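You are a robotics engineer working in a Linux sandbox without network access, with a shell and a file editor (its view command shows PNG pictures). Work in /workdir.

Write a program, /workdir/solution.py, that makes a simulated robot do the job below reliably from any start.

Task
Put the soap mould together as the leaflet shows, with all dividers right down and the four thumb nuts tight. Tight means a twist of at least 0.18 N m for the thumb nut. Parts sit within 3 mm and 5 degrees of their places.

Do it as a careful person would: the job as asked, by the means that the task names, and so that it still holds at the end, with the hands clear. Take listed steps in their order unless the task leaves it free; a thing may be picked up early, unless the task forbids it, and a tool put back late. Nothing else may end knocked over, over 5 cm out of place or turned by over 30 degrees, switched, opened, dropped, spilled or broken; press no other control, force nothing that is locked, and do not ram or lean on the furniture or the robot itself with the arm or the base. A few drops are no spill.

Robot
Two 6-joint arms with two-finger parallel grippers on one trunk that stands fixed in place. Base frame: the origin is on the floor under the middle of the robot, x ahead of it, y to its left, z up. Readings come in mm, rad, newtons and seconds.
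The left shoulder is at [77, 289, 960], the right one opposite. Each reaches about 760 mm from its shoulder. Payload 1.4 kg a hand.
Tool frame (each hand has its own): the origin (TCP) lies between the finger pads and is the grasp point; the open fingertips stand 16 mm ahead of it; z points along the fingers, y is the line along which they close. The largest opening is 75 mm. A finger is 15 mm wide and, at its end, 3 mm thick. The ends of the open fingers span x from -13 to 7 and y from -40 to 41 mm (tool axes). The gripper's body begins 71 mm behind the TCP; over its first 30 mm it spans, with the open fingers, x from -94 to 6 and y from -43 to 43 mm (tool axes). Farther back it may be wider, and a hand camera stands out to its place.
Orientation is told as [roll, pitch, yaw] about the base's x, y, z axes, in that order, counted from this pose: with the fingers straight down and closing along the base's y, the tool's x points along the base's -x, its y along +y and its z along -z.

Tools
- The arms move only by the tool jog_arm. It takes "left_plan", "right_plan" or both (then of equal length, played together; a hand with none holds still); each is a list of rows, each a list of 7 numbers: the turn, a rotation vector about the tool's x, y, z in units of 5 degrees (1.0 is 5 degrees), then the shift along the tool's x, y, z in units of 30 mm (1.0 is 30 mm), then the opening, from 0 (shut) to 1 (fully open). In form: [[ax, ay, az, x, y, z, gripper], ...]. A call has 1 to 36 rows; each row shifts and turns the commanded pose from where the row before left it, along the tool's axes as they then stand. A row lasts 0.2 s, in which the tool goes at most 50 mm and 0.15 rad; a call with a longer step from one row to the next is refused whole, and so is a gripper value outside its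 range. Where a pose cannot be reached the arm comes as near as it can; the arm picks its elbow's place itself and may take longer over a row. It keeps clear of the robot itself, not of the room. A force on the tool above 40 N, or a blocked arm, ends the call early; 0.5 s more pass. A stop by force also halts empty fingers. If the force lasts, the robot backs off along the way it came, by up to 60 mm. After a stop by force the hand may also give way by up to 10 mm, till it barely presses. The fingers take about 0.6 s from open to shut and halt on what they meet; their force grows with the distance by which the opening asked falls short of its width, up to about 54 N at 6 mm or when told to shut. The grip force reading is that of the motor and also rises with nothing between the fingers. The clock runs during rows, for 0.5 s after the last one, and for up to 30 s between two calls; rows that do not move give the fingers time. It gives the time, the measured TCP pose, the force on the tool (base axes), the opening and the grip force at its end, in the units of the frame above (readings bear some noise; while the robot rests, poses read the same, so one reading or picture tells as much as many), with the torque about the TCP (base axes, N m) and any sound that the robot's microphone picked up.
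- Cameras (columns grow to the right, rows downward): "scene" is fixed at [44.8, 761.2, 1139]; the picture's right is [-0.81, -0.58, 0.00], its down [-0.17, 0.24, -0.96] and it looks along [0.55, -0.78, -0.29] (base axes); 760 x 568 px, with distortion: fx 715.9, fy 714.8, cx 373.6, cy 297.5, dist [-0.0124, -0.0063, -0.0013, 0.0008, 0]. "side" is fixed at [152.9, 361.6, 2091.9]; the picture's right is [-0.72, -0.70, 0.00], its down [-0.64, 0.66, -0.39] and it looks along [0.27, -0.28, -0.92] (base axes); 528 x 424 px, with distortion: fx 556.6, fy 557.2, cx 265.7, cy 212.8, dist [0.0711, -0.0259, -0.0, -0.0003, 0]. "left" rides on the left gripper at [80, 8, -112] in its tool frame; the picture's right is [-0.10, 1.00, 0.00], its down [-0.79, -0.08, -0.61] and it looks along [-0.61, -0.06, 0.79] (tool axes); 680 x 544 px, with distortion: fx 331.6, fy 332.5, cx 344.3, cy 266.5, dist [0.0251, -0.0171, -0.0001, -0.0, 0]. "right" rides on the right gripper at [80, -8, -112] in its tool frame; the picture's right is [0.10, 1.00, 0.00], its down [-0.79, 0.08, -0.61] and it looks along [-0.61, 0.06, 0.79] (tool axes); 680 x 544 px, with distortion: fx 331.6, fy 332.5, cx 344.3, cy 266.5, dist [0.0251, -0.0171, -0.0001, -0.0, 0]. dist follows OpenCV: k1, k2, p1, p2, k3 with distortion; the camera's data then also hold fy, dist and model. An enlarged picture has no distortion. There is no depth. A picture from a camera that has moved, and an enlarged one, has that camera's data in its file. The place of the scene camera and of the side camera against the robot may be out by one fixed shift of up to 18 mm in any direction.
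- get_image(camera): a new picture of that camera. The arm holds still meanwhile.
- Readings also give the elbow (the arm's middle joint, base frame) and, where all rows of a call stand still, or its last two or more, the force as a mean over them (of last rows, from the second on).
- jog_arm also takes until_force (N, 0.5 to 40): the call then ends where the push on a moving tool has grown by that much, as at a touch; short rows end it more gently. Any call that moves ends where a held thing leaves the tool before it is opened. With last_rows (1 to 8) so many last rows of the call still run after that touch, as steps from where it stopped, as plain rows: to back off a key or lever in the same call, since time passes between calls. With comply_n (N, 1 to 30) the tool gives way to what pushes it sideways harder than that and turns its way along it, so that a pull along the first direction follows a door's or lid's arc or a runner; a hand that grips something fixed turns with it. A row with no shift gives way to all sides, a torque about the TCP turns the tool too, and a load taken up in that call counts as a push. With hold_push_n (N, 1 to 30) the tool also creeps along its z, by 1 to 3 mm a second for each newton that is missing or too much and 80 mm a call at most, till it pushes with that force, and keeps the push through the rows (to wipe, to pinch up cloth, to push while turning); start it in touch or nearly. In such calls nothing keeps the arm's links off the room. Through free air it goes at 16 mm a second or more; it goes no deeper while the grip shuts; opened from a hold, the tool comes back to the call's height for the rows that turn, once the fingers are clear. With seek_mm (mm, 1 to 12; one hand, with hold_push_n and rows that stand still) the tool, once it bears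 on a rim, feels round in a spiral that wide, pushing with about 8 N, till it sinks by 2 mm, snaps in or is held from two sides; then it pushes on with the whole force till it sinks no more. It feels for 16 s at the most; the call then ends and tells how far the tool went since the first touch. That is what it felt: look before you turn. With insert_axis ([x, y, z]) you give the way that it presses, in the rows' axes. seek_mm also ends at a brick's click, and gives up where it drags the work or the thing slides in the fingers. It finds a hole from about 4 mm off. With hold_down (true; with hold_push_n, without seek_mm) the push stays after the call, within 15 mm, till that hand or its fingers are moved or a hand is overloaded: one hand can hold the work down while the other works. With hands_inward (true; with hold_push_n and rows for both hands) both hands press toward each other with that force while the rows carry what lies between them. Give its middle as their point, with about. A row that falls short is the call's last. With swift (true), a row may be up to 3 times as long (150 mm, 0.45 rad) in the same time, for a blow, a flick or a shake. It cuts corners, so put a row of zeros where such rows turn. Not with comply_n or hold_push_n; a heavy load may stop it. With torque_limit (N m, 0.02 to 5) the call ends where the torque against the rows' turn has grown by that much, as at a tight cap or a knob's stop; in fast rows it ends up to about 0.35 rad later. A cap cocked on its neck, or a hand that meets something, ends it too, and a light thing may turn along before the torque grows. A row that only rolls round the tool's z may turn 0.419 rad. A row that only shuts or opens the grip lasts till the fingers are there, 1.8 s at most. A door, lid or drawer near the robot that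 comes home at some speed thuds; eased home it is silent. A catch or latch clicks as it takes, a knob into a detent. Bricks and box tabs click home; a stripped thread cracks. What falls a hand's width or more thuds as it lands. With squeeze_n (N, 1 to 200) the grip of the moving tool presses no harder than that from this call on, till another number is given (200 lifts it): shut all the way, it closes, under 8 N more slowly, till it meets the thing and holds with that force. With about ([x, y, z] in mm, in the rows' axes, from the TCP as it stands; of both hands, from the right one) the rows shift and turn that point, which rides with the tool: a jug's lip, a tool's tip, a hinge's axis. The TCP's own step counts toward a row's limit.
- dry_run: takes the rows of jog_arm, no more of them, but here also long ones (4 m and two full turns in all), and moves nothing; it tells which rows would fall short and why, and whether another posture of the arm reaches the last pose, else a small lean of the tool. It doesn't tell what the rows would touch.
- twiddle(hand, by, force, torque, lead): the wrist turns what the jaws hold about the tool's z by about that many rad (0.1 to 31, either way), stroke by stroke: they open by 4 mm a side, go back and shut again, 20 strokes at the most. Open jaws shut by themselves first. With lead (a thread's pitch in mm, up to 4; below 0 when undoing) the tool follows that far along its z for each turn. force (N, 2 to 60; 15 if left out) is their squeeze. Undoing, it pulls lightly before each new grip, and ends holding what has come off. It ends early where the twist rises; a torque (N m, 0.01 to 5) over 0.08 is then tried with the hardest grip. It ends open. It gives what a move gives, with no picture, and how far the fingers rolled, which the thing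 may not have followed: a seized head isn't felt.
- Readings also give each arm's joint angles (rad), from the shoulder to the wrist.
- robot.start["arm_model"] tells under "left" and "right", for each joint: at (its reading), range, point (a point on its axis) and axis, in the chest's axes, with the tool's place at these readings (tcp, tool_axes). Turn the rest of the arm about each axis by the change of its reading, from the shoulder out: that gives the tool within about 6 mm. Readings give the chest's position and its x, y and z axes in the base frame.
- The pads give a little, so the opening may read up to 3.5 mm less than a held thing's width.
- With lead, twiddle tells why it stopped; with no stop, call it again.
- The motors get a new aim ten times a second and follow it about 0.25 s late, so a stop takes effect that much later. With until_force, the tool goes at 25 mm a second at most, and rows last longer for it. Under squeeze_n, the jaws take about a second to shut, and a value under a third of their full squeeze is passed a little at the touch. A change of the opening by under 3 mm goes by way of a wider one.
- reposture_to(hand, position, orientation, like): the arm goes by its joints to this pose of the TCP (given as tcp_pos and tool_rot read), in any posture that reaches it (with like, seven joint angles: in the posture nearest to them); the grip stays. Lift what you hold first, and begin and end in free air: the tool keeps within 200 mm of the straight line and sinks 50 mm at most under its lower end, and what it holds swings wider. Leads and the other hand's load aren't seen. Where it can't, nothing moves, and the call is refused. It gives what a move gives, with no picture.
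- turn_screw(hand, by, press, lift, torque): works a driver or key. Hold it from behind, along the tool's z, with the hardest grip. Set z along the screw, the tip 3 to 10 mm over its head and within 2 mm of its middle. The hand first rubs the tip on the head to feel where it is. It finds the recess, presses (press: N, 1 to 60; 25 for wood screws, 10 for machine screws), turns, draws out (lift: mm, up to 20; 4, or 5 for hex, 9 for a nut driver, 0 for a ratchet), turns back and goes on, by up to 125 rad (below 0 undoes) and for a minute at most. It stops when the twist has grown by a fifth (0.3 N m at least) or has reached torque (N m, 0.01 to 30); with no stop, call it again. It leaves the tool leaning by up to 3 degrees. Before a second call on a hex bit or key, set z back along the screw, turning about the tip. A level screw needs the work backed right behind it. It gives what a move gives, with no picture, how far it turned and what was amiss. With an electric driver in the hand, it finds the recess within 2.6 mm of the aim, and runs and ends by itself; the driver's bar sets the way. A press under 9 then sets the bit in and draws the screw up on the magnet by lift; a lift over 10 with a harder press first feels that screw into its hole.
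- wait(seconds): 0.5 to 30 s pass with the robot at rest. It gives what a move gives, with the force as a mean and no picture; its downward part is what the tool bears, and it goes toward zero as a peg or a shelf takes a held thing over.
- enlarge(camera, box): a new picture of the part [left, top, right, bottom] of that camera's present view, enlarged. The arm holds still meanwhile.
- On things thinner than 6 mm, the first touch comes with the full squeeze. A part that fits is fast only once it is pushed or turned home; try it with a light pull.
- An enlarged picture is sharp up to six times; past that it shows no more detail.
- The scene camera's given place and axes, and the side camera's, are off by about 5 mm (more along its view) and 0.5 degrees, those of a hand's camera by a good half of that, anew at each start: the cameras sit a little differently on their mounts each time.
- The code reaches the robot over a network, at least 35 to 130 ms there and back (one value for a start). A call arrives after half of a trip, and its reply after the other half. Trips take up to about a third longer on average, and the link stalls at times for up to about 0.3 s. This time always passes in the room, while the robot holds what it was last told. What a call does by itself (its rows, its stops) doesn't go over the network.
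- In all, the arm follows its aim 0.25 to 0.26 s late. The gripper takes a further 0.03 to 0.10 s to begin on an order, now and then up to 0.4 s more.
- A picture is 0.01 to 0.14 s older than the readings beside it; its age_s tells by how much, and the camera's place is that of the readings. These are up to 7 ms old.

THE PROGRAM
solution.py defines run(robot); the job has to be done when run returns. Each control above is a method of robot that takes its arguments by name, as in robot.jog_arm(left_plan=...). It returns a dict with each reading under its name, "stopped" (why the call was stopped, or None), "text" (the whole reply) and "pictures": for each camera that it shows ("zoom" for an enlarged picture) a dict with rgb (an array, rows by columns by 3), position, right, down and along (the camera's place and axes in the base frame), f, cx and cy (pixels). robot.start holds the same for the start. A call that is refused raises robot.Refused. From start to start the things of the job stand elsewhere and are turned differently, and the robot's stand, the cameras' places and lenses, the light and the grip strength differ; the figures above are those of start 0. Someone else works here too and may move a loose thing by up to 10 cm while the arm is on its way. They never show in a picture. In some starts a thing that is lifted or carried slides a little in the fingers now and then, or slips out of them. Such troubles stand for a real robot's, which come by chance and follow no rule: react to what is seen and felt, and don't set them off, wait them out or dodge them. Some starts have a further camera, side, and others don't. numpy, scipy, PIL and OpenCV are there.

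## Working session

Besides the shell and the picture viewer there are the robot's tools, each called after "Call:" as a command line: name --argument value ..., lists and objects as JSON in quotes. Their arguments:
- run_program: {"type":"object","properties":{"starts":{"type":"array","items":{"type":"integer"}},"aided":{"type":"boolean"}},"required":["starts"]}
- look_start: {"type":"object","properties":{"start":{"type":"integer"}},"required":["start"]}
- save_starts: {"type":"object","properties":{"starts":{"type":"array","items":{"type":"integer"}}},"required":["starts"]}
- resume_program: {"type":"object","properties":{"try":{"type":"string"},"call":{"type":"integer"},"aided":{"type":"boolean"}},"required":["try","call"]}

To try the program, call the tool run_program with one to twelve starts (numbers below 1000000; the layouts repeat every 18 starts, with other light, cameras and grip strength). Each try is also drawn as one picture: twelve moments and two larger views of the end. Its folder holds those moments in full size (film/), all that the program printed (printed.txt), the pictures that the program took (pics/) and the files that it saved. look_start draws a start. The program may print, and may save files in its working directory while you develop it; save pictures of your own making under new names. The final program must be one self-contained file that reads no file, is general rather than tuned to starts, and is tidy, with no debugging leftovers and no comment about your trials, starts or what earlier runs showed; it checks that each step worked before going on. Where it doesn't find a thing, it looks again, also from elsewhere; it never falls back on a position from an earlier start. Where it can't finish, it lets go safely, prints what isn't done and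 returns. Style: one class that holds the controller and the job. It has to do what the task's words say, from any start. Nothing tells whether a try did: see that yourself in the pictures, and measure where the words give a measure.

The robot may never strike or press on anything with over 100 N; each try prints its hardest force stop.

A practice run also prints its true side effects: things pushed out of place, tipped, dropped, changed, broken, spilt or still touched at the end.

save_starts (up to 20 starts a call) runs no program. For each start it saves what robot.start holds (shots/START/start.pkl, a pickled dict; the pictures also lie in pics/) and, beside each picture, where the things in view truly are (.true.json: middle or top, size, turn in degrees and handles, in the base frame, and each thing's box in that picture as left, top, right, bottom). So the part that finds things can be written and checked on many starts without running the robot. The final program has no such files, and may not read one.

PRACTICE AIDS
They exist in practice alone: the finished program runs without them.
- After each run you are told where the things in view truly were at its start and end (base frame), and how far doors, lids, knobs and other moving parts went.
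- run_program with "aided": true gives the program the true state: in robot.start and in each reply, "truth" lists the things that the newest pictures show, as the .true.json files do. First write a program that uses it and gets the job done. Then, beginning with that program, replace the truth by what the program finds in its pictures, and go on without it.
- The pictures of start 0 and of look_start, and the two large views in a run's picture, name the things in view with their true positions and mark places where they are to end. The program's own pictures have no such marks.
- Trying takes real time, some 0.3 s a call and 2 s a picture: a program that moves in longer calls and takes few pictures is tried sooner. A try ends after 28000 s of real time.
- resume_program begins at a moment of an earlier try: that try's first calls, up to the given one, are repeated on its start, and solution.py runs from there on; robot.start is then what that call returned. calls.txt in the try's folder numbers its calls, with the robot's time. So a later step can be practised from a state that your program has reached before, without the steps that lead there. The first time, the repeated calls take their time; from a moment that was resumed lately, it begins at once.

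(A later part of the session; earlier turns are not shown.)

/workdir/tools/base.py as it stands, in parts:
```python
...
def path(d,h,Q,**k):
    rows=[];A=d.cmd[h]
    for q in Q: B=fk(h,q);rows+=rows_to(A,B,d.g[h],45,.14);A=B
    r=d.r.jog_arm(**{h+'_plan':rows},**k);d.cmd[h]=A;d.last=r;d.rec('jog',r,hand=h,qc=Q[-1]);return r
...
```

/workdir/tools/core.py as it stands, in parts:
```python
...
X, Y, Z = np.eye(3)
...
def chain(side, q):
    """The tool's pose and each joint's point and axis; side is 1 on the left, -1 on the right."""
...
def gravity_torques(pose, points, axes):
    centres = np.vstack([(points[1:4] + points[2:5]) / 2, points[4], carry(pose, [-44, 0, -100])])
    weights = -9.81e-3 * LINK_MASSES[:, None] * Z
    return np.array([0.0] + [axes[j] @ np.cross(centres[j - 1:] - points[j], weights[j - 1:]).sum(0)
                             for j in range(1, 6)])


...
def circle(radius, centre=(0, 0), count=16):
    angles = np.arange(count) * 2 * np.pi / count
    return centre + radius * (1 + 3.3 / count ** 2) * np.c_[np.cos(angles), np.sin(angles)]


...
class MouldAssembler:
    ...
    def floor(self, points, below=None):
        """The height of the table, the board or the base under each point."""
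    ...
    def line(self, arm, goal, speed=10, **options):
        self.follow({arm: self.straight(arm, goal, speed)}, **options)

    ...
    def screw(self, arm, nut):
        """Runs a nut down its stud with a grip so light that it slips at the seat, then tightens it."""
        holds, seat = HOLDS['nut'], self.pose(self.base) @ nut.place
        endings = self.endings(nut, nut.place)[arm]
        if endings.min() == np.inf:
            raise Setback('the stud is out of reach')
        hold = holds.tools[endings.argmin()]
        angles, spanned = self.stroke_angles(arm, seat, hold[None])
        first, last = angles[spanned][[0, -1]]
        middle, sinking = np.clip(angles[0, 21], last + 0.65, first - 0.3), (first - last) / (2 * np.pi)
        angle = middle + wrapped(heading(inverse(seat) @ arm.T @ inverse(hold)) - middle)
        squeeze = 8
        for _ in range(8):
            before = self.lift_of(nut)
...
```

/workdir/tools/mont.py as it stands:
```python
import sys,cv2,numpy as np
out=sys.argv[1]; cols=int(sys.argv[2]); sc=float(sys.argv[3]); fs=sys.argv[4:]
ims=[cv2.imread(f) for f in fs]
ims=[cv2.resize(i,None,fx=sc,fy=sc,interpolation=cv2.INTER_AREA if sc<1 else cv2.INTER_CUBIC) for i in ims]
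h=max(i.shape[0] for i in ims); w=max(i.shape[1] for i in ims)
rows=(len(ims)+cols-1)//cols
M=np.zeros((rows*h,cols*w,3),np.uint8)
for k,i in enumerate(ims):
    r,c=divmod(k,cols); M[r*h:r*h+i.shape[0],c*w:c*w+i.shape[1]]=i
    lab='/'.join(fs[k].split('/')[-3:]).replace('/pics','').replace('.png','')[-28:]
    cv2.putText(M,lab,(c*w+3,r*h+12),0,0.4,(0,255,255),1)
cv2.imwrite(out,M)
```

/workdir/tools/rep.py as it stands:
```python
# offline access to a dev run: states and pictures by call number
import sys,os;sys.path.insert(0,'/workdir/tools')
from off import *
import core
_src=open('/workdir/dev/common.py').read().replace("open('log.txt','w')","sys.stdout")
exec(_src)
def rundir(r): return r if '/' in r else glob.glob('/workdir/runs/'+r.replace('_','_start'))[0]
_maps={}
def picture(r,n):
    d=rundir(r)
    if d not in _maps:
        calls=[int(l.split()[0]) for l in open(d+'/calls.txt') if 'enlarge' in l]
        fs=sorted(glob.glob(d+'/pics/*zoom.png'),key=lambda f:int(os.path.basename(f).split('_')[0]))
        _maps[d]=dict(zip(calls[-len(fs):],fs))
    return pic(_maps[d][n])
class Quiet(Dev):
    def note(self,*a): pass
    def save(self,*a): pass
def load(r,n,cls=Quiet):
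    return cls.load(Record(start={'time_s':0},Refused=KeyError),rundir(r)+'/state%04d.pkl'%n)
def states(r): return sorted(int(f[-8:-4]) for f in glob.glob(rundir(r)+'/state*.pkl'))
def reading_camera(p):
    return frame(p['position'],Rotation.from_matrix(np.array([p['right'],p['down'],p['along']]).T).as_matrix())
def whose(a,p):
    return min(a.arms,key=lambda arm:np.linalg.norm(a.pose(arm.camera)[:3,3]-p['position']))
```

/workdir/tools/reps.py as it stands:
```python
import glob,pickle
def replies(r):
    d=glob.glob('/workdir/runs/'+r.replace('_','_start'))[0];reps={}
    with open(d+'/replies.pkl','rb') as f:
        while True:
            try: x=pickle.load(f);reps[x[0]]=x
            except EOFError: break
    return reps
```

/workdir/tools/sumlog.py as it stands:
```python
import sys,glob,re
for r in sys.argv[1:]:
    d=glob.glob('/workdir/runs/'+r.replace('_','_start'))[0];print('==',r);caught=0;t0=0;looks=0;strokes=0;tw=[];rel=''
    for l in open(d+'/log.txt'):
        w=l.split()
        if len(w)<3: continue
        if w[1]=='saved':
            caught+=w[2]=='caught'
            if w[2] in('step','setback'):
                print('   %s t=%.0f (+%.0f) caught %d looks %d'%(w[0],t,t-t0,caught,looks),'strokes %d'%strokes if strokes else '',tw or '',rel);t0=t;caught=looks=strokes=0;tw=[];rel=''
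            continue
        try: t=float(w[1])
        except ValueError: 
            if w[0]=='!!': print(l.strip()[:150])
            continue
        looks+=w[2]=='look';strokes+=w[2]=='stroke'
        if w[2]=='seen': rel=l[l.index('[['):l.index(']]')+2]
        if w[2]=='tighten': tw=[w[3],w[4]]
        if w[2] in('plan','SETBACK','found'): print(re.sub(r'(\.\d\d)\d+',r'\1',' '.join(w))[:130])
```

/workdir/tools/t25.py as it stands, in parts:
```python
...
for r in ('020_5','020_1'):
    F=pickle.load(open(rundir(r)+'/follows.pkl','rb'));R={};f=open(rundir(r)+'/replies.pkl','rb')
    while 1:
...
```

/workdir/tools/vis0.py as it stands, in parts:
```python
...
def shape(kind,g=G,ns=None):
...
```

```bash
cd /workdir; python3 tools/ctx.py 021_27 38 43 | cut -c1-150; python3 tools/ctx.py 021_27 142 166 | cut -c1-130| grep -v ' look right'; d=runs/021_start27; python3 tools/mont.py v/m.jpg 3 0.72 $d/o0040_r.jpg $d/o0047_r.jpg $d/o0047_l.jpg $(ls $d/o015[0-9]_* | tail -2) $d/o0189_r.jpg
```

```text
38 92 l 16 op0  -> [ 299  329 1002] w 0.0 g 14.3 F [ 5 -1  3] 
39 98 r 22 op40  -> [ 499 -220  831] w 40.0 g 0.1 F [-11  -2   0] 
      40 look right ba 0.88/105 en 0.70/143 SHAKEN end table right
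41 101 r 12 op40  -> [ 509 -220  782] w 40.0 g 0.1 F [-10  -2   1] 
42 102 r 2 op0 200 -> [ 509 -220  783] w 21.5 g 52.1 F [ 3  1 -1] 
      42 gripped 21.5 [-2.06 1.69 0.19 0. 0. -0. ]
43 104 r 7 op0  -> [ 510 -220  821] w 21.5 g 51.5 F [ 0  0 -6] 
142 314 r 32 op36  -> [ 301 -328 1002] w 36.7 g 0.0 F [6 1 2] 
143 318 l 13 op30  -> [292 372 816] w 30.0 g 0.0 F [0 1 3] 
      144 look left ba 0.73/69 si 0.72/149
145 321 l 11 op30  -> [297 362 772] w 30.0 g 0.2 F [-1  2  3] 
146 322 l 2 op0 200 -> [297 362 772] w 11.4 g 52.1 F [-2  0  0] 
      146 gripped 11.4 [ 0.48 -1.48 1.38 0.01 0.01 -0. ]
147 324 l 7 op0  -> [298 364 807] w 11.4 g 51.4 F [ 0  1 -5] 
148 332 l 34 op0  -> [463  59 869] w 11.4 g 52.4 F [-10   6  -2] 
149 336 r 20 op0  -> [422 -83 966] w 0.0 g 40.5 F [-6 -4 -2] 
      151 look left si 0.54/62 ba 0.91/197
      151 seen [[8.2, 0.1, 79.8], [8.9, 0.4, 62.9]] [ 0.55 0.51 0.41 0. -0.1 -0. ]
152 341 l 10 op0  -> [463  55 850] w 11.4 g 52.2 F [ 2 -2  2] 
      152 lowered [49. 58.] [0. 0. 0.] [[-0.0, 2.4, 49.4], [0.0, 3.0, 55.1]]
      154 look left si 0.55/64 ba 0.88/188
      154 seen [[0.1, 2.2, 50.6], [0.2, 2.2, 55.8]] [ 0.52 0.63 0.47 0. -0.11 -0. ]
155 345 l 13 op0  -> [464  54 838] w 11.4 g 51.6 F [0 0 2] 
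      155 lowered [34. 43.] [-0.01 0.03 0.05] [[-1.9, 0.3, 37.1], [-1.7, 0.4, 46.0]]
156 347 l 5 op0  -> [465  54 834] w 11.4 g 52.2 F [ 0 -1  2] 
      156 pressed [[-2.1, -0.2, 33.4], [-1.9, -0.1, 42.6]]
157 349 l 9 op0  -> [465  55 831] w 11.4 g 52.3 F [ 0 -2  4] 
      157 lowered [26. 34.] [-0.01 -0.05 0. ] [[-0.8, -0.4, 31.1], [-0.7, -0.2, 39.6]]
158 351 l 5 op0  -> [466  55 829] w 11.4 g 52.1 F [ 2 -1  5] 
      158 pressed [[-0.8, -0.9, 28.3], [-0.6, -0.8, 38.1]]
      160 look left si 0.57/63 ba 0.95/182
      160 seen [[-1.1, -0.6, 27.5], [-0.8, -0.2, 39.4]] [ 0.51 0.68 0.47 0. -0.1 -0. ]
161 353 l 5 op0  -> [465  56 833] w 11.4 g 52.9 F [ 0  0 -4] 
      161 lowered [34. 43.] [0.43 0.01 0.46] [[1.5, -0.2, 32.5], [1.6, -0.4, 41.4]]
162 355 l 8 op0  -> [465  57 829] w 11.4 g 51.8 F [ 2 -1  3] 
      162 lowered [26. 34.] [0.43 0.01 0.46] [[2.3, -0.9, 29.3], [2.5, 0.2, 37.7]]
163 357 l 5 op0  -> [465  56 829] w 11.4 g 51.7 F [ 1 -1  5] 
      163 pressed [[1.9, -1.5, 28.7], [2.1, -0.1, 37.4]]
      165 look left si 0.56/62 ba 0.94/181
      165 seen [[1.9, -1.7, 26.7], [2.3, -0.9, 39.4]] [ 0.43 0.65 0.49 0. -0.08 -0. ]
166 360 l 5 op0  -> [468  55 842] w 11.4 g 52.0 F [ 2  2 -4] 
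      166 lowered [34. 43.] [0.89 0.21 1.11] [[1.0, -5.4, 40.9], [1.2, -5.0, 50.6]][ WARN:0@0.015] global loadsave.cpp:275 findDecoder imread_('runs/021_start27/o0189_r.jpg'): can't open/read file: check file path/integrity
Traceback (most recent call last):
  File "/workdir/tools/mont.py", line 4, in <module>
    ims=[cv2.resize(i,None,fx=sc,fy=sc,interpolation=cv2.INTER_AREA if sc<1 else cv2.INTER_CUBIC) for i in ims]
         ~~~~~~~~~~^^^^^^^^^^^^^^^^^^^^^^^^^^^^^^^^^^^^^^^^^^^^^^^^^^^^^^^^^^^^^^^^^^^^^^^^^^^^^^
cv2.error: OpenCV(4.12.0) /io/opencv/modules/imgproc/src/resize.cpp:4208: error: (-215:Assertion failed) !ssize.empty() in function 'resize'
```

View /workdir/v/m.jpg

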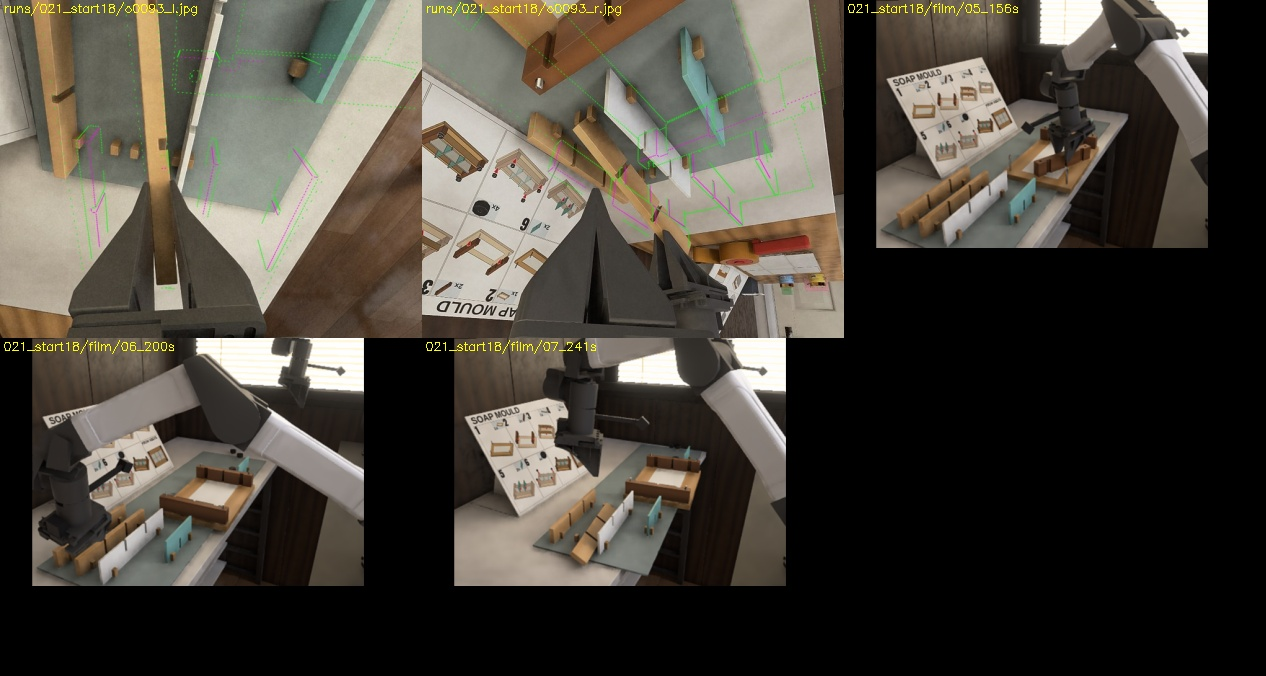

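```bash
cd /workdir; d=runs/021_start27; python3 tools/mont.py v/m.jpg 3 0.75 $d/o0040_r.jpg $d/o0047_r.jpg $d/o0047_l.jpg $d/o0144_l.jpg $d/o0151_l.jpg $d/o0151_r.jpg; grep -a -E '^151 ' $d/log.txt | cut -c1-200
```

```text
151 336.2 look left si 0.54/62 ba 0.91/197
151 336.2 look right si 0.71/97 ba 0.97/173
151 336.2 seen [[8.2, 0.1, 79.8], [8.9, 0.4, 62.9]] [ 0.55  0.51  0.41  0.   -0.1  -0.  ]
```

View /workdir/v/m.jpg

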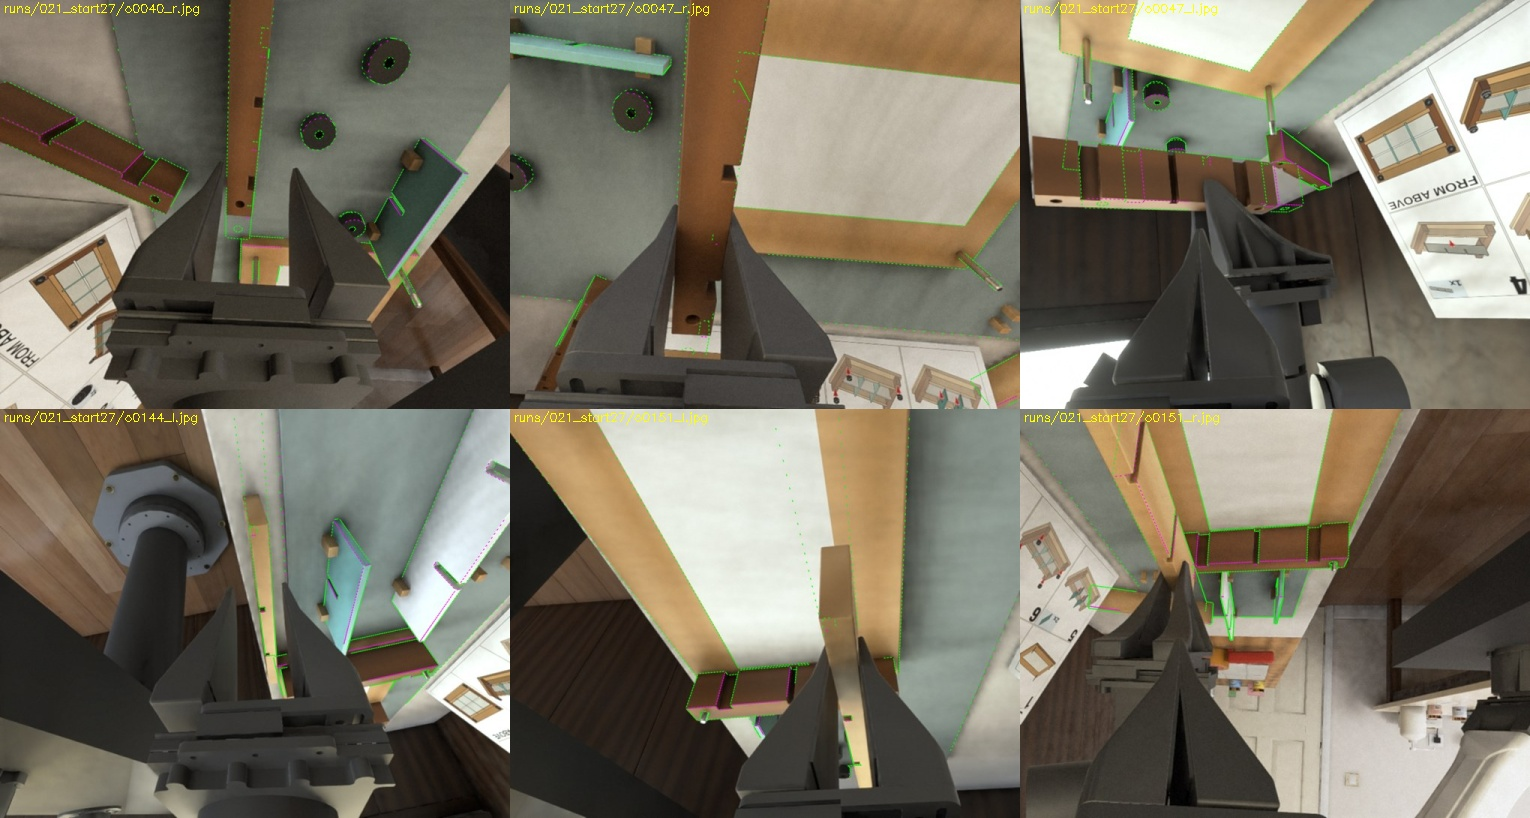

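```bash
cd /workdir; cat src/30_vision.py
```

```text
    # ------------------------------------------------------------------------ seeing

    def photograph(self, arm, points=None):
        """A picture by the hand's camera, enlarged to the given points."""
        camera = arm.camera
        middle, half = camera.frame / 2, camera.frame / 2
        if points is not None:
            spots = pixels(camera, carry(inverse(self.pose(camera)), points))
            low, high = np.clip([spots.min(0) - 22, spots.max(0) + 22], 0, camera.frame)
            half = half * np.clip(((high - low) / camera.frame).max(), 0.25, 1)
            middle = np.clip((low + high) / 2, half, camera.frame - half)
        box = [int(round(edge)) for edge in (*(middle - half), *(middle + half))]
        picture = self.robot.enlarge(camera=arm.name, box=box)['pictures']['zoom']
        return self.new_view(arm, picture)

    def new_view(self, arm, picture):
        rgb = np.ascontiguousarray(picture['rgb'], np.uint8)
        view = Record(node=arm.camera, arm=arm, focal=picture['f'], tint=arm.tint, rgb=rgb,
                      centre=np.array([picture['cx'], picture['cy']]), chances=None, specks=None,
                      smooth=cv2.GaussianBlur(rgb.astype(np.float32), (0, 0), 0.8))
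        view.blocked = np.zeros(rgb.shape[:2], np.uint8)
        for each in self.arms:
            pieces = [carry(each.T, piece) for piece in self.hand_pieces(each.width, each is not arm)]
            if each is not arm:
                ball = corners((-38, -38, -38), (38, 38, 38))
                pieces += [np.vstack([ball + a, ball + b])
                           for a, b in zip(each.links[1:4], each.links[2:5])]
            self.paint(view.blocked, view, pieces)
        rim = 2 * int(view.focal / 90) + 1
        view.blocked = cv2.dilate(view.blocked, np.ones((rim, rim), np.uint8))
        return view

    @staticmethod
    def hand_pieces(width, whole=True):
        fingers = [(piece + width / 2 * Y) * [1, way, 1] for piece in FINGER for way in (1, -1)]
        return fingers + [PALM] + [MOTOR, CAMERA] * whole

    def paint(self, mask, view, pieces):
        """Marks where convex pieces lie in a view."""
        to_camera = inverse(self.pose(view.node))
        for piece in pieces:
            points = carry(to_camera, piece)
            if points[:, 2].min() > 10:
                cv2.fillConvexPoly(mask, cv2.convexHull(pixels(view, points).astype(np.int32)), 1)

    def in_sight(self, view, points, solids):
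        """The indices of the points that the view shows, and all points' pixels."""
        camera = self.pose(view.node)
        local = carry(inverse(camera), points)
        spots = pixels(view, local)
        limit = np.array(view.blocked.shape[::-1]) - 5
        shown = np.flatnonzero((local[:, 2] > 20) & np.all((spots > 4) & (spots < limit), 1))
        shown = shown[view.blocked[spots[shown, 1].astype(int), spots[shown, 0].astype(int)] == 0]
        if len(shown):
            shown = shown[~hidden(points[shown], camera[:3, 3], solids)]
        return shown, spots

    def solids(self, *more):
        parts = [part for part in self.parts if part.known or part in more]
        return [(self.pose(part), part.shape.boxes) for part in parts]

    def edges_in(self, view, part, solids):
        """The part's edge samples that the view should show."""
        shape, pose, camera = part.shape, self.pose(part), self.pose(view.node)
        points, outward, outline, crease = contour(shape, carry(inverse(pose), camera[:3, 3]))
        index = np.flatnonzero(outline | crease)
        index = index[self.in_sight(view, carry(pose, points[index]), solids)[0]]
        if len(index) < 4:
            return None
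        to_camera = inverse(camera) @ pose
        spots, ahead, outside = (pixels(view, carry(to_camera, points[index] + 0.1 * offset))
                                 for offset in (0, shape.along[index], outward[index]))
        tangents = unit(ahead - spots)
        normals = tangents[:, ::-1] * [1, -1]
        normals *= np.where(((outside - spots) * normals).sum(1) < 0, -1, 1)[:, None]
        bold = (outline | shape.mark)[index]
        underside = np.minimum(shape.first @ pose[2, :3], shape.second @ pose[2, :3])[index] < -0.7
        return Record(view=view, part=part, index=index, points=points[index], spots=spots, tangents=tangents,
                      normals=normals, colours=shape.colours[index], bold=bold,
                      trust=np.where(bold & ~underside, 1, 0.3), detail=shape.detail[index])

    def misfit(self, edges, lines):
        """How far (px) the samples lie from the given lines, and its slope against a twist."""
        camera = self.pose(edges.view.node)
        world = carry(self.pose(edges.part), edges.points)
        local = carry(inverse(camera), world)
        slope = np.c_[edges.normals, -(edges.normals * local[:, :2]).sum(1) / local[:, 2]]
        slope = slope * (edges.view.focal / local[:, 2:]) @ camera[:3, :3].T
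        miss = lines - (pixels(edges.view, local) * edges.normals).sum(1)
        return miss, np.c_[slope, np.cross(world - PIVOT, slope)]

    def doubt(self, edges):
        """How far (px) the filter expects the samples to be off."""
        rows = self.misfit(edges, 0)[1] @ (self.twist(edges.part) - self.twist(edges.view.node))
        return np.sqrt(np.percentile((rows @ self.cov * rows).sum(1), 75))

    @staticmethod
    def trace(edges, width):
        """Looks across each sample for the picture's likeliest edge within about width px."""
        span = int(2.3 * width) + 4
        across = np.arange(-span, span + 1)[None, :, None] * edges.normals[:, None]
        profile = sum(sample(edges.view.smooth, (edges.spots + way * edges.tangents)[:, None] + across)
                      for way in (-1.5, 0, 1.5)) / 3
        slope = (profile[:, 2:] - profile[:, :-2]) / 2
        steepness = np.sqrt(slope.mean(2) ** 2 + 6 * slope.var(2))
        strength = steepness[:, 1:-1] * 130 / (profile[:, 2:-2].mean(2) + 40)
        alike = likeness(colour_features(profile) - edges.view.tint, edges.colours[:, None], 2)
        inside, outside = alike[:, :-4], alike[:, 4:]
        before, here, after = steepness[:, :-2], steepness[:, 1:-1], steepness[:, 2:]
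        offsets = np.arange(-span + 2, span - 1)
        merit = np.sqrt(np.minimum(strength, 25)) * np.exp(-0.5 * (offsets / width) ** 2)
        merit *= (0.1 + inside * (1 - 0.7 * outside * edges.bold[:, None]))
        merit *= (here >= before) & (here > after) & (strength > 1.3)
        best = np.arange(len(merit)), merit.argmax(1)
        curve = np.minimum(before[best] - 2 * here[best] + after[best], -1e-6)
        edges.offsets = offsets[best[1]] + np.clip(0.5 * (before[best] - after[best]) / curve, -1, 1)
        edges.lines = (edges.spots * edges.normals).sum(1) + edges.offsets
        edges.strength = np.minimum(1, strength[best] / 7) * (merit[best] > 0)
        edges.alike = inside[best]
        edges.weights = edges.strength * edges.trust * np.minimum(1, 0.25 + 2 * edges.alike)
        edges.width = width

    def evidence(self, edges):
        """The normal equations of the samples for a twist, each edge being off a little as a whole."""
        miss, slope = self.misfit(edges, edges.lines)
        scale, rows = 0.55 * edges.width, np.c_[slope, miss]
        weights = edges.weights / (1 + (miss / scale) ** 2) ** 2 / (TUNE.sample * scale) ** 2
        segments = edges.part.shape.segments[edges.index]
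        blur = np.hypot(TUNE.px, TUNE.mm * np.linalg.norm(slope[:, :3], axis=1))
        shared = blur[:, None] * np.c_[segments[:, None] == np.unique(segments), TUNE.dilate * edges.bold]
        mixed = shared.T * weights @ rows
        return rows.T * weights @ rows - mixed.T @ np.linalg.solve(
            shared.T * weights @ shared + np.eye(len(mixed)), mixed)

    def fit(self, views, parts, narrowing=0.6):
        """Refines the whole estimate by the parts' edges in the views; returns those edges."""
        start, total = self.snapshot(), np.zeros(len(self.cov))
        pairs = [(view, part, None) for view in views for part in parts]
        while True:
            solids, found = self.solids(*parts), []
            for view, part, width in pairs:
                edges = self.edges_in(view, part, solids)
                if edges is not None:
                    width = width or np.clip(2 * self.doubt(edges) + TUNE.extra * view.focal / 300, 2.5, 24)
                    self.trace(edges, width)
                    edges.chain = self.twist(part) - self.twist(view.node)
                    found.append(edges)
            for _ in range(2):
                information, pull = np.zeros_like(self.cov), np.zeros(len(total))
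                for edges in found:
                    evidence = self.evidence(edges)
                    information += edges.chain.T @ evidence[:6, :6] @ edges.chain
                    pull += edges.chain.T @ evidence[:6, 6]
                spread = np.linalg.solve(np.eye(len(total)) + self.cov @ information, self.cov)
                total = spread @ (pull + information @ total)
                self.restore(start, total)
            if all(edges.width <= TUNE.final for edges in found):
                break
            pairs = [(edges.view, edges.part, max(TUNE.final, narrowing * edges.width)) for edges in found]
        self.cov = (spread + spread.T) / 2
        return found

    def marks(self, edges):
        """How well the picture confirms each sample, from 0 to 1."""
        miss = self.misfit(edges, edges.lines)[0] / (0.8 + edges.view.focal / 700)
        return (np.exp(-0.5 * miss ** 2) * np.minimum(1, 2.5 * edges.strength)
                * np.minimum(1, 0.3 + 4 * edges.alike))

    def agreement(self, found, part):
        """The share of the part's edges that the pictures confirm, and their number of samples."""
        found = [edges for edges in found if edges.part is part]
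        count = sum(edges.trust.sum() for edges in found)
        return float(sum(edges.trust @ self.marks(edges) for edges in found) / max(count, 1)), int(count)

    def weigh_flip(self, view, part):
        """Turns a part over if the pictures so far speak for its other side."""
        pose = part.T
        for part.T, sign in ((pose @ part.shape.flip, -1), (pose, 1)):
            edges = self.edges_in(view, part, self.solids())
            if edges is not None:
                self.trace(edges, 1.5)
                part.evidence += sign * (edges.trust * (self.marks(edges) - 0.45))[edges.detail].sum()
        if part.evidence < 0:
            self.attach(part, part.parent, part.shape.flip)
            part.evidence = -part.evidence
            self.note('flipped', part, part.evidence)

    def note_tint(self, view):
        """Takes the board's colour in the view as the reference for all other colours."""
        if self.board.known:
            grid = carry(self.pose(self.board), np.mgrid[-420:421:12, -130:131:12, 0:1].reshape(3, -1).T)
        else:
            grid = np.mgrid[-80:61:8, -300:301:8, 0:1].reshape(3, -1).T - PLATE * Z
            grid = grid + self.pose(self.base)[:3, 3]
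        shown, spots = self.in_sight(view, grid, self.solids())
        if len(shown) > 40:
            features = colour_features(sample(view.smooth, spots[None, shown]))[0]
            features = features[np.all(abs(features - view.tint) < (0.7, 0.15, 0.15), 1)]
            if len(features) > 0.4 * len(shown):
                view.tint = view.arm.tint = np.median(features, 0)
                view.chances = None

    def keep(self, view):
        """Gives a view its own place in the filter, so that it can be searched later."""
        view.node = self.new_node('view', view.node, frame(), np.zeros(6))
        self.attach(view.node, self.ground)
        return view

    def drop_views(self):
        kept = [node for node in self.nodes if node.name != 'view']
        self.nodes, self.cov = kept, self.cov[:kept[-1].at.stop, :kept[-1].at.stop]
```

```bash
cd /workdir; python3 tools/sumlog.py 021_30 | sed -n 13,50p | cut -c1-120;  python3 tools/ctx.py 021_30 112 132 | cut -c1-130 | grep -v lowered
```

```text
   25 t=67 (+51) caught 0 looks 4   
25 67.2 plan end right True 0.0 0.0 [0. 0. 7.] 0.0
   31 t=86 (+18) caught 0 looks 1   
34 90.2 SETBACK the arm was stopped: stopped in row 13 (right hand): the held thing left the tool; the commanded pose is
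   35 t=92 (+6) caught 0 looks 0   
47 106.8 found end 0.81
   47 t=107 (+15) caught 0 looks 8   
47 106.8 plan end right True 0.8 -0.20 [ 0. -0. -7.] 0.0
   53 t=126 (+19) caught 0 looks 1   
   67 t=155 (+29) caught 0 looks 5   [[0.4, -1.2, 0.5], [0.4, -1.2, 0.0]]
67 155.1 plan end right False 2.7 0.0 [-36. 2. -0.] 0.0
   73 t=176 (+20) caught 0 looks 1   
76 181.3 SETBACK the arm was stopped: stopped in row 13 (right hand): the arm was blocked (forearm on something outside)
   77 t=184 (+8) caught 0 looks 0   
82 201.0 SETBACK the arm was stopped: stopped in row 21 (left hand): the arm was blocked (arm near the robot's body); th
   82 t=201 (+17) caught 0 looks 0   
   96 t=245 (+44) caught 0 looks 2   
   110 t=274 (+29) caught 0 looks 5   [[0.4, -0.6, -0.3], [0.4, -0.8, -0.0]]
110 274.5 plan side left True 0.6 0.0 [0. 0. 7.] -0.41
   116 t=292 (+17) caught 0 looks 1   
156 351.1 SETBACK the side does not go in
   157 t=354 (+62) caught 7 looks 18   [[-5.8, 0.6, 38.7], [-5.6, 3.1, 46.7]]
   186 t=395 (+41) caught 2 looks 13   [[0.2, -0.8, -0.4], [0.2, -0.7, -0.2]]
186 395.3 plan side left True 1.7 -0.10 [0. 0. 7.] 0.62
194 416.7 SETBACK the hand missed the side
   195 t=419 (+24) caught 0 looks 1   
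207 435.0 found side 0.84
207 435.0 found nut 0.52
   207 t=435 (+16) caught 0 looks 8   
207 435.0 SETBACK the side cannot be reached
   207 t=435 (+0) caught 0 looks 0   
219 456.7 found side 0.84
219 456.7 found nut 0.52
   219 t=457 (+22) caught 0 looks 8   
219 456.7 SETBACK the side cannot be reached
   219 t=457 (+0) caught 0 looks 0   
231 478.7 found side 0.84
231 478.7 found nut 0.51
112 286 l 26 op30  -> [499 292 826] w 29.4 g 0.0 F [-8 -1  0] 
      113 look left ba 0.84/115 en 0.55/87 SHAKEN side table left
114 289 l 11 op30  -> [498 277 780] w 29.4 g 0.1 F [0 1 3] 
115 290 l 2 op0 200 -> [499 278 782] w 11.2 g 58.7 F [2 0 0] 
      115 gripped 11.2 [ 3.71 0.92 0.14 -0.01 0.01 0. ]
116 292 l 7 op0  -> [498 278 817] w 11.2 g 57.7 F [-1 -1 -5] 
117 297 l 20 op0  -> [458 -25 872] w 11.2 g 58.0 F [-9  7 -2] 
118 301 r 19 op0  -> [ 429 -126  989] w 0.0 g 37.3 F [-7 -1 -3] 
      120 look left si 0.68/60 ba 0.91/182 SLID [ 0. 0. 0. 0. -0.1 0. ]
      120 look right si 0.78/74 ba 0.97/195 SLID [ 0. 0. 0. 0. -0.1 0. ]
      120 seen [[1.0, 2.6, 66.2], [1.1, 3.5, 73.7]] [-1.39 0.48 0.22 -0. 0. -0.01]
121 306 l 10 op0  -> [462 -27 854] w 11.2 g 57.9 F [ 1 -1  3] 
      123 look left si 0.67/58 ba 0.90/183
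      123 look right si 0.78/67 ba 0.98/189
      123 seen [[-0.9, 1.0, 48.4], [-0.7, 0.7, 56.0]] [-1.35 0.56 0.18 -0.01 0. -0.01]
124 309 l 13 op0  -> [461 -26 844] w 11.2 g 58.0 F [ 2 -2  6] 
125 311 l 5 op0  -> [461 -27 842] w 11.2 g 58.0 F [ 2 -2  7] 
      125 pressed [[-0.9, 1.5, 37.2], [-0.8, 1.5, 44.7]]
      127 look left si 0.69/62 ba 0.85/182
      127 look right si 0.79/60 ba 0.98/169
      127 seen [[-1.0, 2.3, 38.7], [-0.9, 1.2, 44.1]] [-1.31 0.55 0.13 -0.01 -0.01 -0. ]
128 314 l 7 op0  -> [461 -27 853] w 11.2 g 57.2 F [-2  0 -5] 
129 316 l 11 op0  -> [461 -28 843] w 11.2 g 58.4 F [ 4 -3  5] 
130 318 l 5 op0  -> [461 -28 841] w 11.5 g 57.1 F [ 3 -2  6] 
      130 pressed [[-3.8, 1.7, 35.6], [-3.6, 2.6, 44.9]]
      132 look left si 0.68/63 ba 0.92/181
      132 look right si 0.80/52 ba 0.99/166
      132 seen [[-2.9, 1.6, 38.5], [-2.9, 2.3, 41.5]] [-1.26 0.62 -0.04 -0.01 -0.04 -0. ]
```

```bash
cd /workdir; d=runs/021_start30; python3 tools/ctx.py 021_30 158 196 l | cut -c1-130 | grep -E 'seen|gripped|SETB|look left|op[1-9]'|tail -22; python3 tools/mont.py v/m.jpg 3 0.75 $d/o0113_l.jpg $d/o0123_l.jpg $d/o0123_r.jpg $d/o0189_l.jpg $d/film/0[89]*
```

```text
      164 seen [[-2.9, 3.7, 46.2], [-2.7, 5.3, 53.5]] [ 0.75 -0.05 0.15 0.01 -0.01 -0. ]
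      168 look left si 0.70/62 ba 0.84/178
      168 seen [[-1.0, 1.3, 40.2], [-0.9, 0.9, 46.7]] [ 1.15 -0.14 0.82 0.02 -0.02 -0. ]
      173 look left si 0.70/61 ba 0.90/177
      173 seen [[-0.6, 1.2, 40.4], [-0.5, 0.3, 46.9]] [ 1.09 -0.17 0.72 0.02 -0.03 -0. ]
      177 look left si 0.71/62 ba 0.94/176
      177 seen [[-1.8, 0.4, 34.3], [-1.7, 0.9, 41.8]] [ 0.93 -0.1 0.38 0.02 -0.04 -0. ]
      182 look left si 0.75/62 ba 0.93/162 en 0.68/82 en 0.04/17
      182 seen [[1.8, -1.1, 2.6], [1.9, -1.3, -0.2]] [ 0.72 -0.18 0.56 0.01 -0.04 -0. ]
184 393 l 2 op26  -> [464 -26 794] w 26.2 g 0.1 F [ 7 -4 -2] 
185 395 l 7 op26  -> [470  -6 837] w 26.2 g 0.1 F [ 8 -5 -2] 
      186 look left ba 0.95/178 en 0.69/117
      186 seen [[0.2, -0.8, -0.4], [0.2, -0.7, -0.2]] [ 0.18 -0.4 -0.31 -0.01 0. 0.01]
188 409 l 36 op31  -> [656 315 823] w 31.4 g 0.1 F [-9  0  2] 
189 410 l 1 op31  -> [656 315 823] w 31.4 g 0.2 F [-9  0  1] 
      190 look left
191 413 l 11 op31  -> [678 328 781] w 31.4 g 0.0 F [-18  -1   2] 
      192 gripped 0.0 [ 7.4 3.83 5.13 -0. 0.01 -0.01]
193 415 l 2 op31  -> [682 327 783] w 32.0 g 0.1 F [ 9 -1  0] 
194 417 l 7 op31  -> [658 313 823] w 32.0 g 0.0 F [15  1  0] 
      194 SETBACK the hand missed the side
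195 419 l 10 op31  -> [654 314 886] w 32.0 g 0.0 F [-3  0 -5] [ WARN:0@0.012] global loadsave.cpp:275 findDecoder imread_('runs/021_start30/o0189_l.jpg'): can't open/read file: check file path/integrity
Traceback (most recent call last):
  File "/workdir/tools/mont.py", line 4, in <module>
    ims=[cv2.resize(i,None,fx=sc,fy=sc,interpolation=cv2.INTER_AREA if sc<1 else cv2.INTER_CUBIC) for i in ims]
         ~~~~~~~~~~^^^^^^^^^^^^^^^^^^^^^^^^^^^^^^^^^^^^^^^^^^^^^^^^^^^^^^^^^^^^^^^^^^^^^^^^^^^^^^
cv2.error: OpenCV(4.12.0) /io/opencv/modules/imgproc/src/resize.cpp:4208: error: (-215:Assertion failed) !ssize.empty() in function 'resize'
```

View /workdir/v/m.jpg

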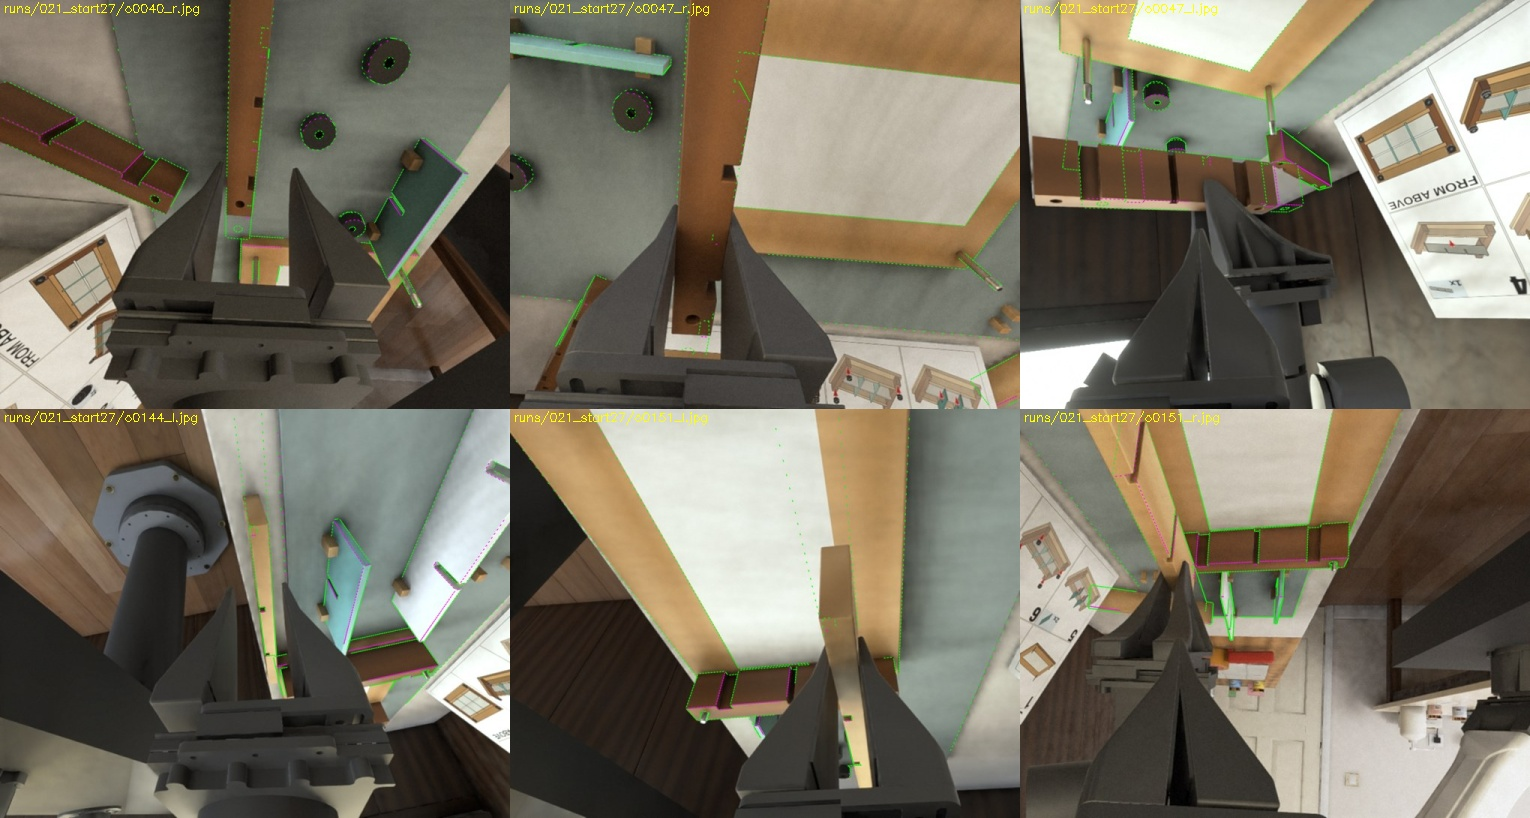

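```bash
cd /workdir; cat tools/mont.py; cat > tools/mont.py <<'EOF'
import sys,cv2,os,numpy as np
out,cols,sc=sys.argv[1],int(sys.argv[2]),float(sys.argv[3]);fs=[f for f in sys.argv[4:] if os.path.exists(f)]
ims=[cv2.imread(f) for f in fs]
ims=[cv2.resize(i,None,fx=sc,fy=sc,interpolation=cv2.INTER_AREA if sc<1 else cv2.INTER_CUBIC) for i in ims]
h,w=max(i.shape[0] for i in ims),max(i.shape[1] for i in ims);cols=min(cols,len(ims))
M=np.zeros((h*-(-len(ims)//cols),w*cols,3),np.uint8)
for k,(i,f) in enumerate(zip(ims,fs)):
    cv2.putText(i,f[-26:],(3,13),0,.45,(0,255,255),1);y,x=k//cols*h,k%cols*w;M[y:y+i.shape[0],x:x+i.shape[1]]=i
cv2.imwrite(out,M)
EOF
d=runs/021_start30; python3 tools/mont.py v/m.jpg 3 0.75 $d/o0113_l.jpg $d/o0123_l.jpg $d/o0123_r.jpg $d/o0190_l.jpg $d/o0186_l.jpg $d/film/09*
```

```text
import sys,cv2,numpy as np
out=sys.argv[1]; cols=int(sys.argv[2]); sc=float(sys.argv[3]); fs=sys.argv[4:]
ims=[cv2.imread(f) for f in fs]
ims=[cv2.resize(i,None,fx=sc,fy=sc,interpolation=cv2.INTER_AREA if sc<1 else cv2.INTER_CUBIC) for i in ims]
h=max(i.shape[0] for i in ims); w=max(i.shape[1] for i in ims)
rows=(len(ims)+cols-1)//cols
M=np.zeros((rows*h,cols*w,3),np.uint8)
for k,i in enumerate(ims):
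    r,c=divmod(k,cols); M[r*h:r*h+i.shape[0],c*w:c*w+i.shape[1]]=i
    lab='/'.join(fs[k].split('/')[-3:]).replace('/pics','').replace('.png','')[-28:]
    cv2.putText(M,lab,(c*w+3,r*h+12),0,0.4,(0,255,255),1)
cv2.imwrite(out,M)
```

View /workdir/v/m.jpg

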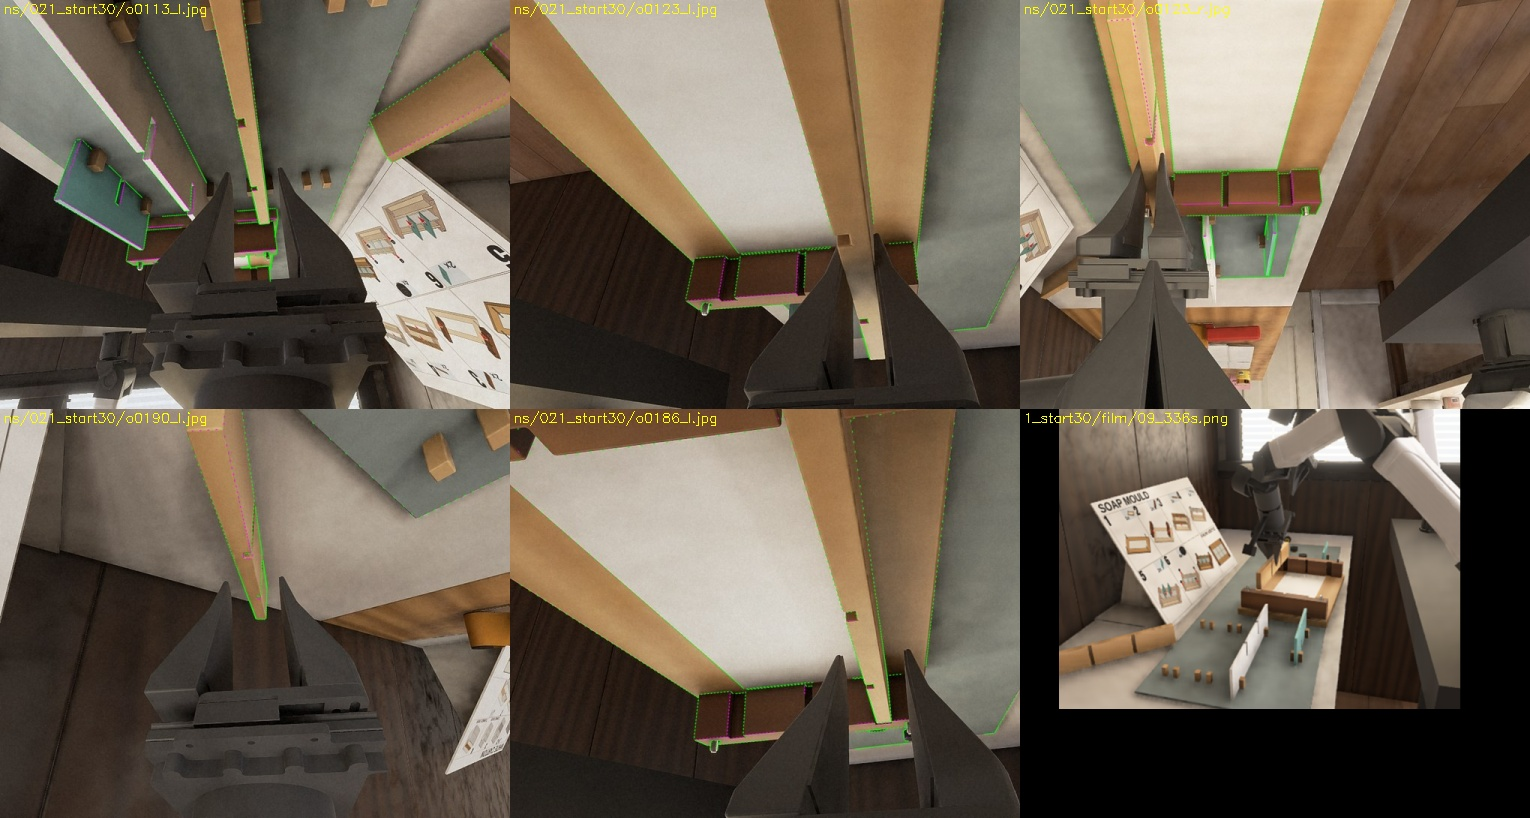

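```bash
cd /workdir/tools; cat > t31.py <<'EOF'
from rep import *
from reps import *
rows=[]
for s in (18,21,24,26,27,28,29,30,31,32,33,35):
    run='021_%d'%s;R=replies(run)
    for f in pickle.load(open(rundir(run)+'/follows.pkl','rb')):
        a=R[f['n']][2]
        if 'swift' in a or 'out of reach' in R[f['n']][3]['text'] or len(f['path'])<6: continue
        if not(f['learn']>0 or len(f['path'])>13 and not f['hold']): continue
        P=f['path'];tau=gravity_torques(*chain(f['side'],f['q']))
        back=P[-1]-P[len(P)//2];last=P[-1]-P[-3]
        rows.append(dict(s=s,side=f['side'],tau=tau,lag=f['aim']-f['q'],back=back,last=last,err=P[-1]-f['q'],learn=f['learn'],hold=f['hold'],q=f['q'],n=f['n'],used=f['lag']))
pickle.dump(rows,open('../v/lags.pkl','wb'))
import matplotlib;matplotlib.use('Agg')
import matplotlib.pyplot as plt
fig,ax=plt.subplots(2,3,figsize=(15,8.5))
for j in range(6):
    g=[r for r in rows if abs(r['back'][j])>0.008 and r['back'][j]*r['last'][j]>0]
    x=[r['tau'][j] if j else r['q'][1] for r in g];y=[1e3*r['lag'][j] for r in g]
    ax.flat[j].scatter(x,y,c=[(r['s']-18)*2+(r['side']>0) for r in g],cmap='nipy_spectral',s=[22 if r['learn'] else 4 for r in g]);ax.flat[j].set_title('j%d'%(j+1));ax.flat[j].grid();ax.flat[j].set_ylim(*np.percentile(y,[.5,99.5])*1.2)
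plt.tight_layout();plt.savefig('../v/m.png',dpi=95)
EOF
python3 t31.py 2>&1 | tail -3
```

```text
    import matplotlib;matplotlib.use('Agg')
    ^^^^^^^^^^^^^^^^^
ModuleNotFoundError: No module named 'matplotlib'
```

```bash
cd /workdir/tools; cat > plot.py <<'EOF'
import cv2,numpy as np
def scatter(x,y,c=None,s=None,title='',W=480,H=360,ylim=None):
    x,y=np.asarray(x,float),np.asarray(y,float);im=np.full((H,W,3),255,np.uint8)
    x0,x1=x.min(),x.max();y0,y1=ylim or (y.min(),y.max())
    X=lambda v:int(35+(v-x0)/(x1-x0+1e-9)*(W-45));Y=lambda v:int(H-20-(v-y0)/(y1-y0+1e-9)*(H-40))
    def ticks(a,b):
        st=10**np.floor(np.log10((b-a)/3+1e-12));st*=[1,2,5][np.searchsorted([8,16],(b-a)/st)];return np.arange(np.ceil(a/st)*st,b,st)
    for t in ticks(y0,y1): cv2.line(im,(35,Y(t)),(W,Y(t)),(225,225,225));cv2.putText(im,'%g'%round(t,4),(0,Y(t)+4),0,.38,0)
    for t in ticks(x0,x1): cv2.line(im,(X(t),20),(X(t),H-20),(225,225,225));cv2.putText(im,'%g'%round(t,4),(X(t)-8,H-5),0,.38,0)
    cols=[(200,0,0),(0,0,220),(0,150,0),(0,140,255),(180,0,180),(150,150,0),(0,0,0),(120,120,120),(255,120,120),(80,200,200),(0,70,120),(200,100,255)]
    for i in range(len(x)): cv2.circle(im,(X(x[i]),Y(y[i])),1 if s is None else int(s[i]),cols[0 if c is None else int(c[i])%12],-1)
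    cv2.putText(im,title,(40,14),0,.5,0);return im
def sheet(ims,cols,out='/workdir/v/m.png'):
    ims=ims+[ims[0]*0]*(-len(ims)%cols);cv2.imwrite(out,np.vstack([np.hstack(ims[i:i+cols]) for i in range(0,len(ims),cols)]))
EOF
python3 - <<'EOF'
import pickle;from plot import *
rows=pickle.load(open('../v/lags.pkl','rb'));S=sorted({r['s'] for r in rows});ims=[]
for j in range(6):
    g=[r for r in rows if abs(r['back'][j])>0.008 and r['back'][j]*r['last'][j]>0 and not r['hold']]
    x=[r['tau'][j] if j else r['q'][1] for r in g];y=[1e3*r['lag'][j] for r in g]
    ims.append(scatter(x,y,[S.index(r['s']) for r in g],[3 if r['learn'] else 1 for r in g],'j%d'%(j+1),ylim=tuple(np.percentile(y,[.5,99.5])*1.2)))
sheet(ims,3)
EOF
```

```text
(no output)
```

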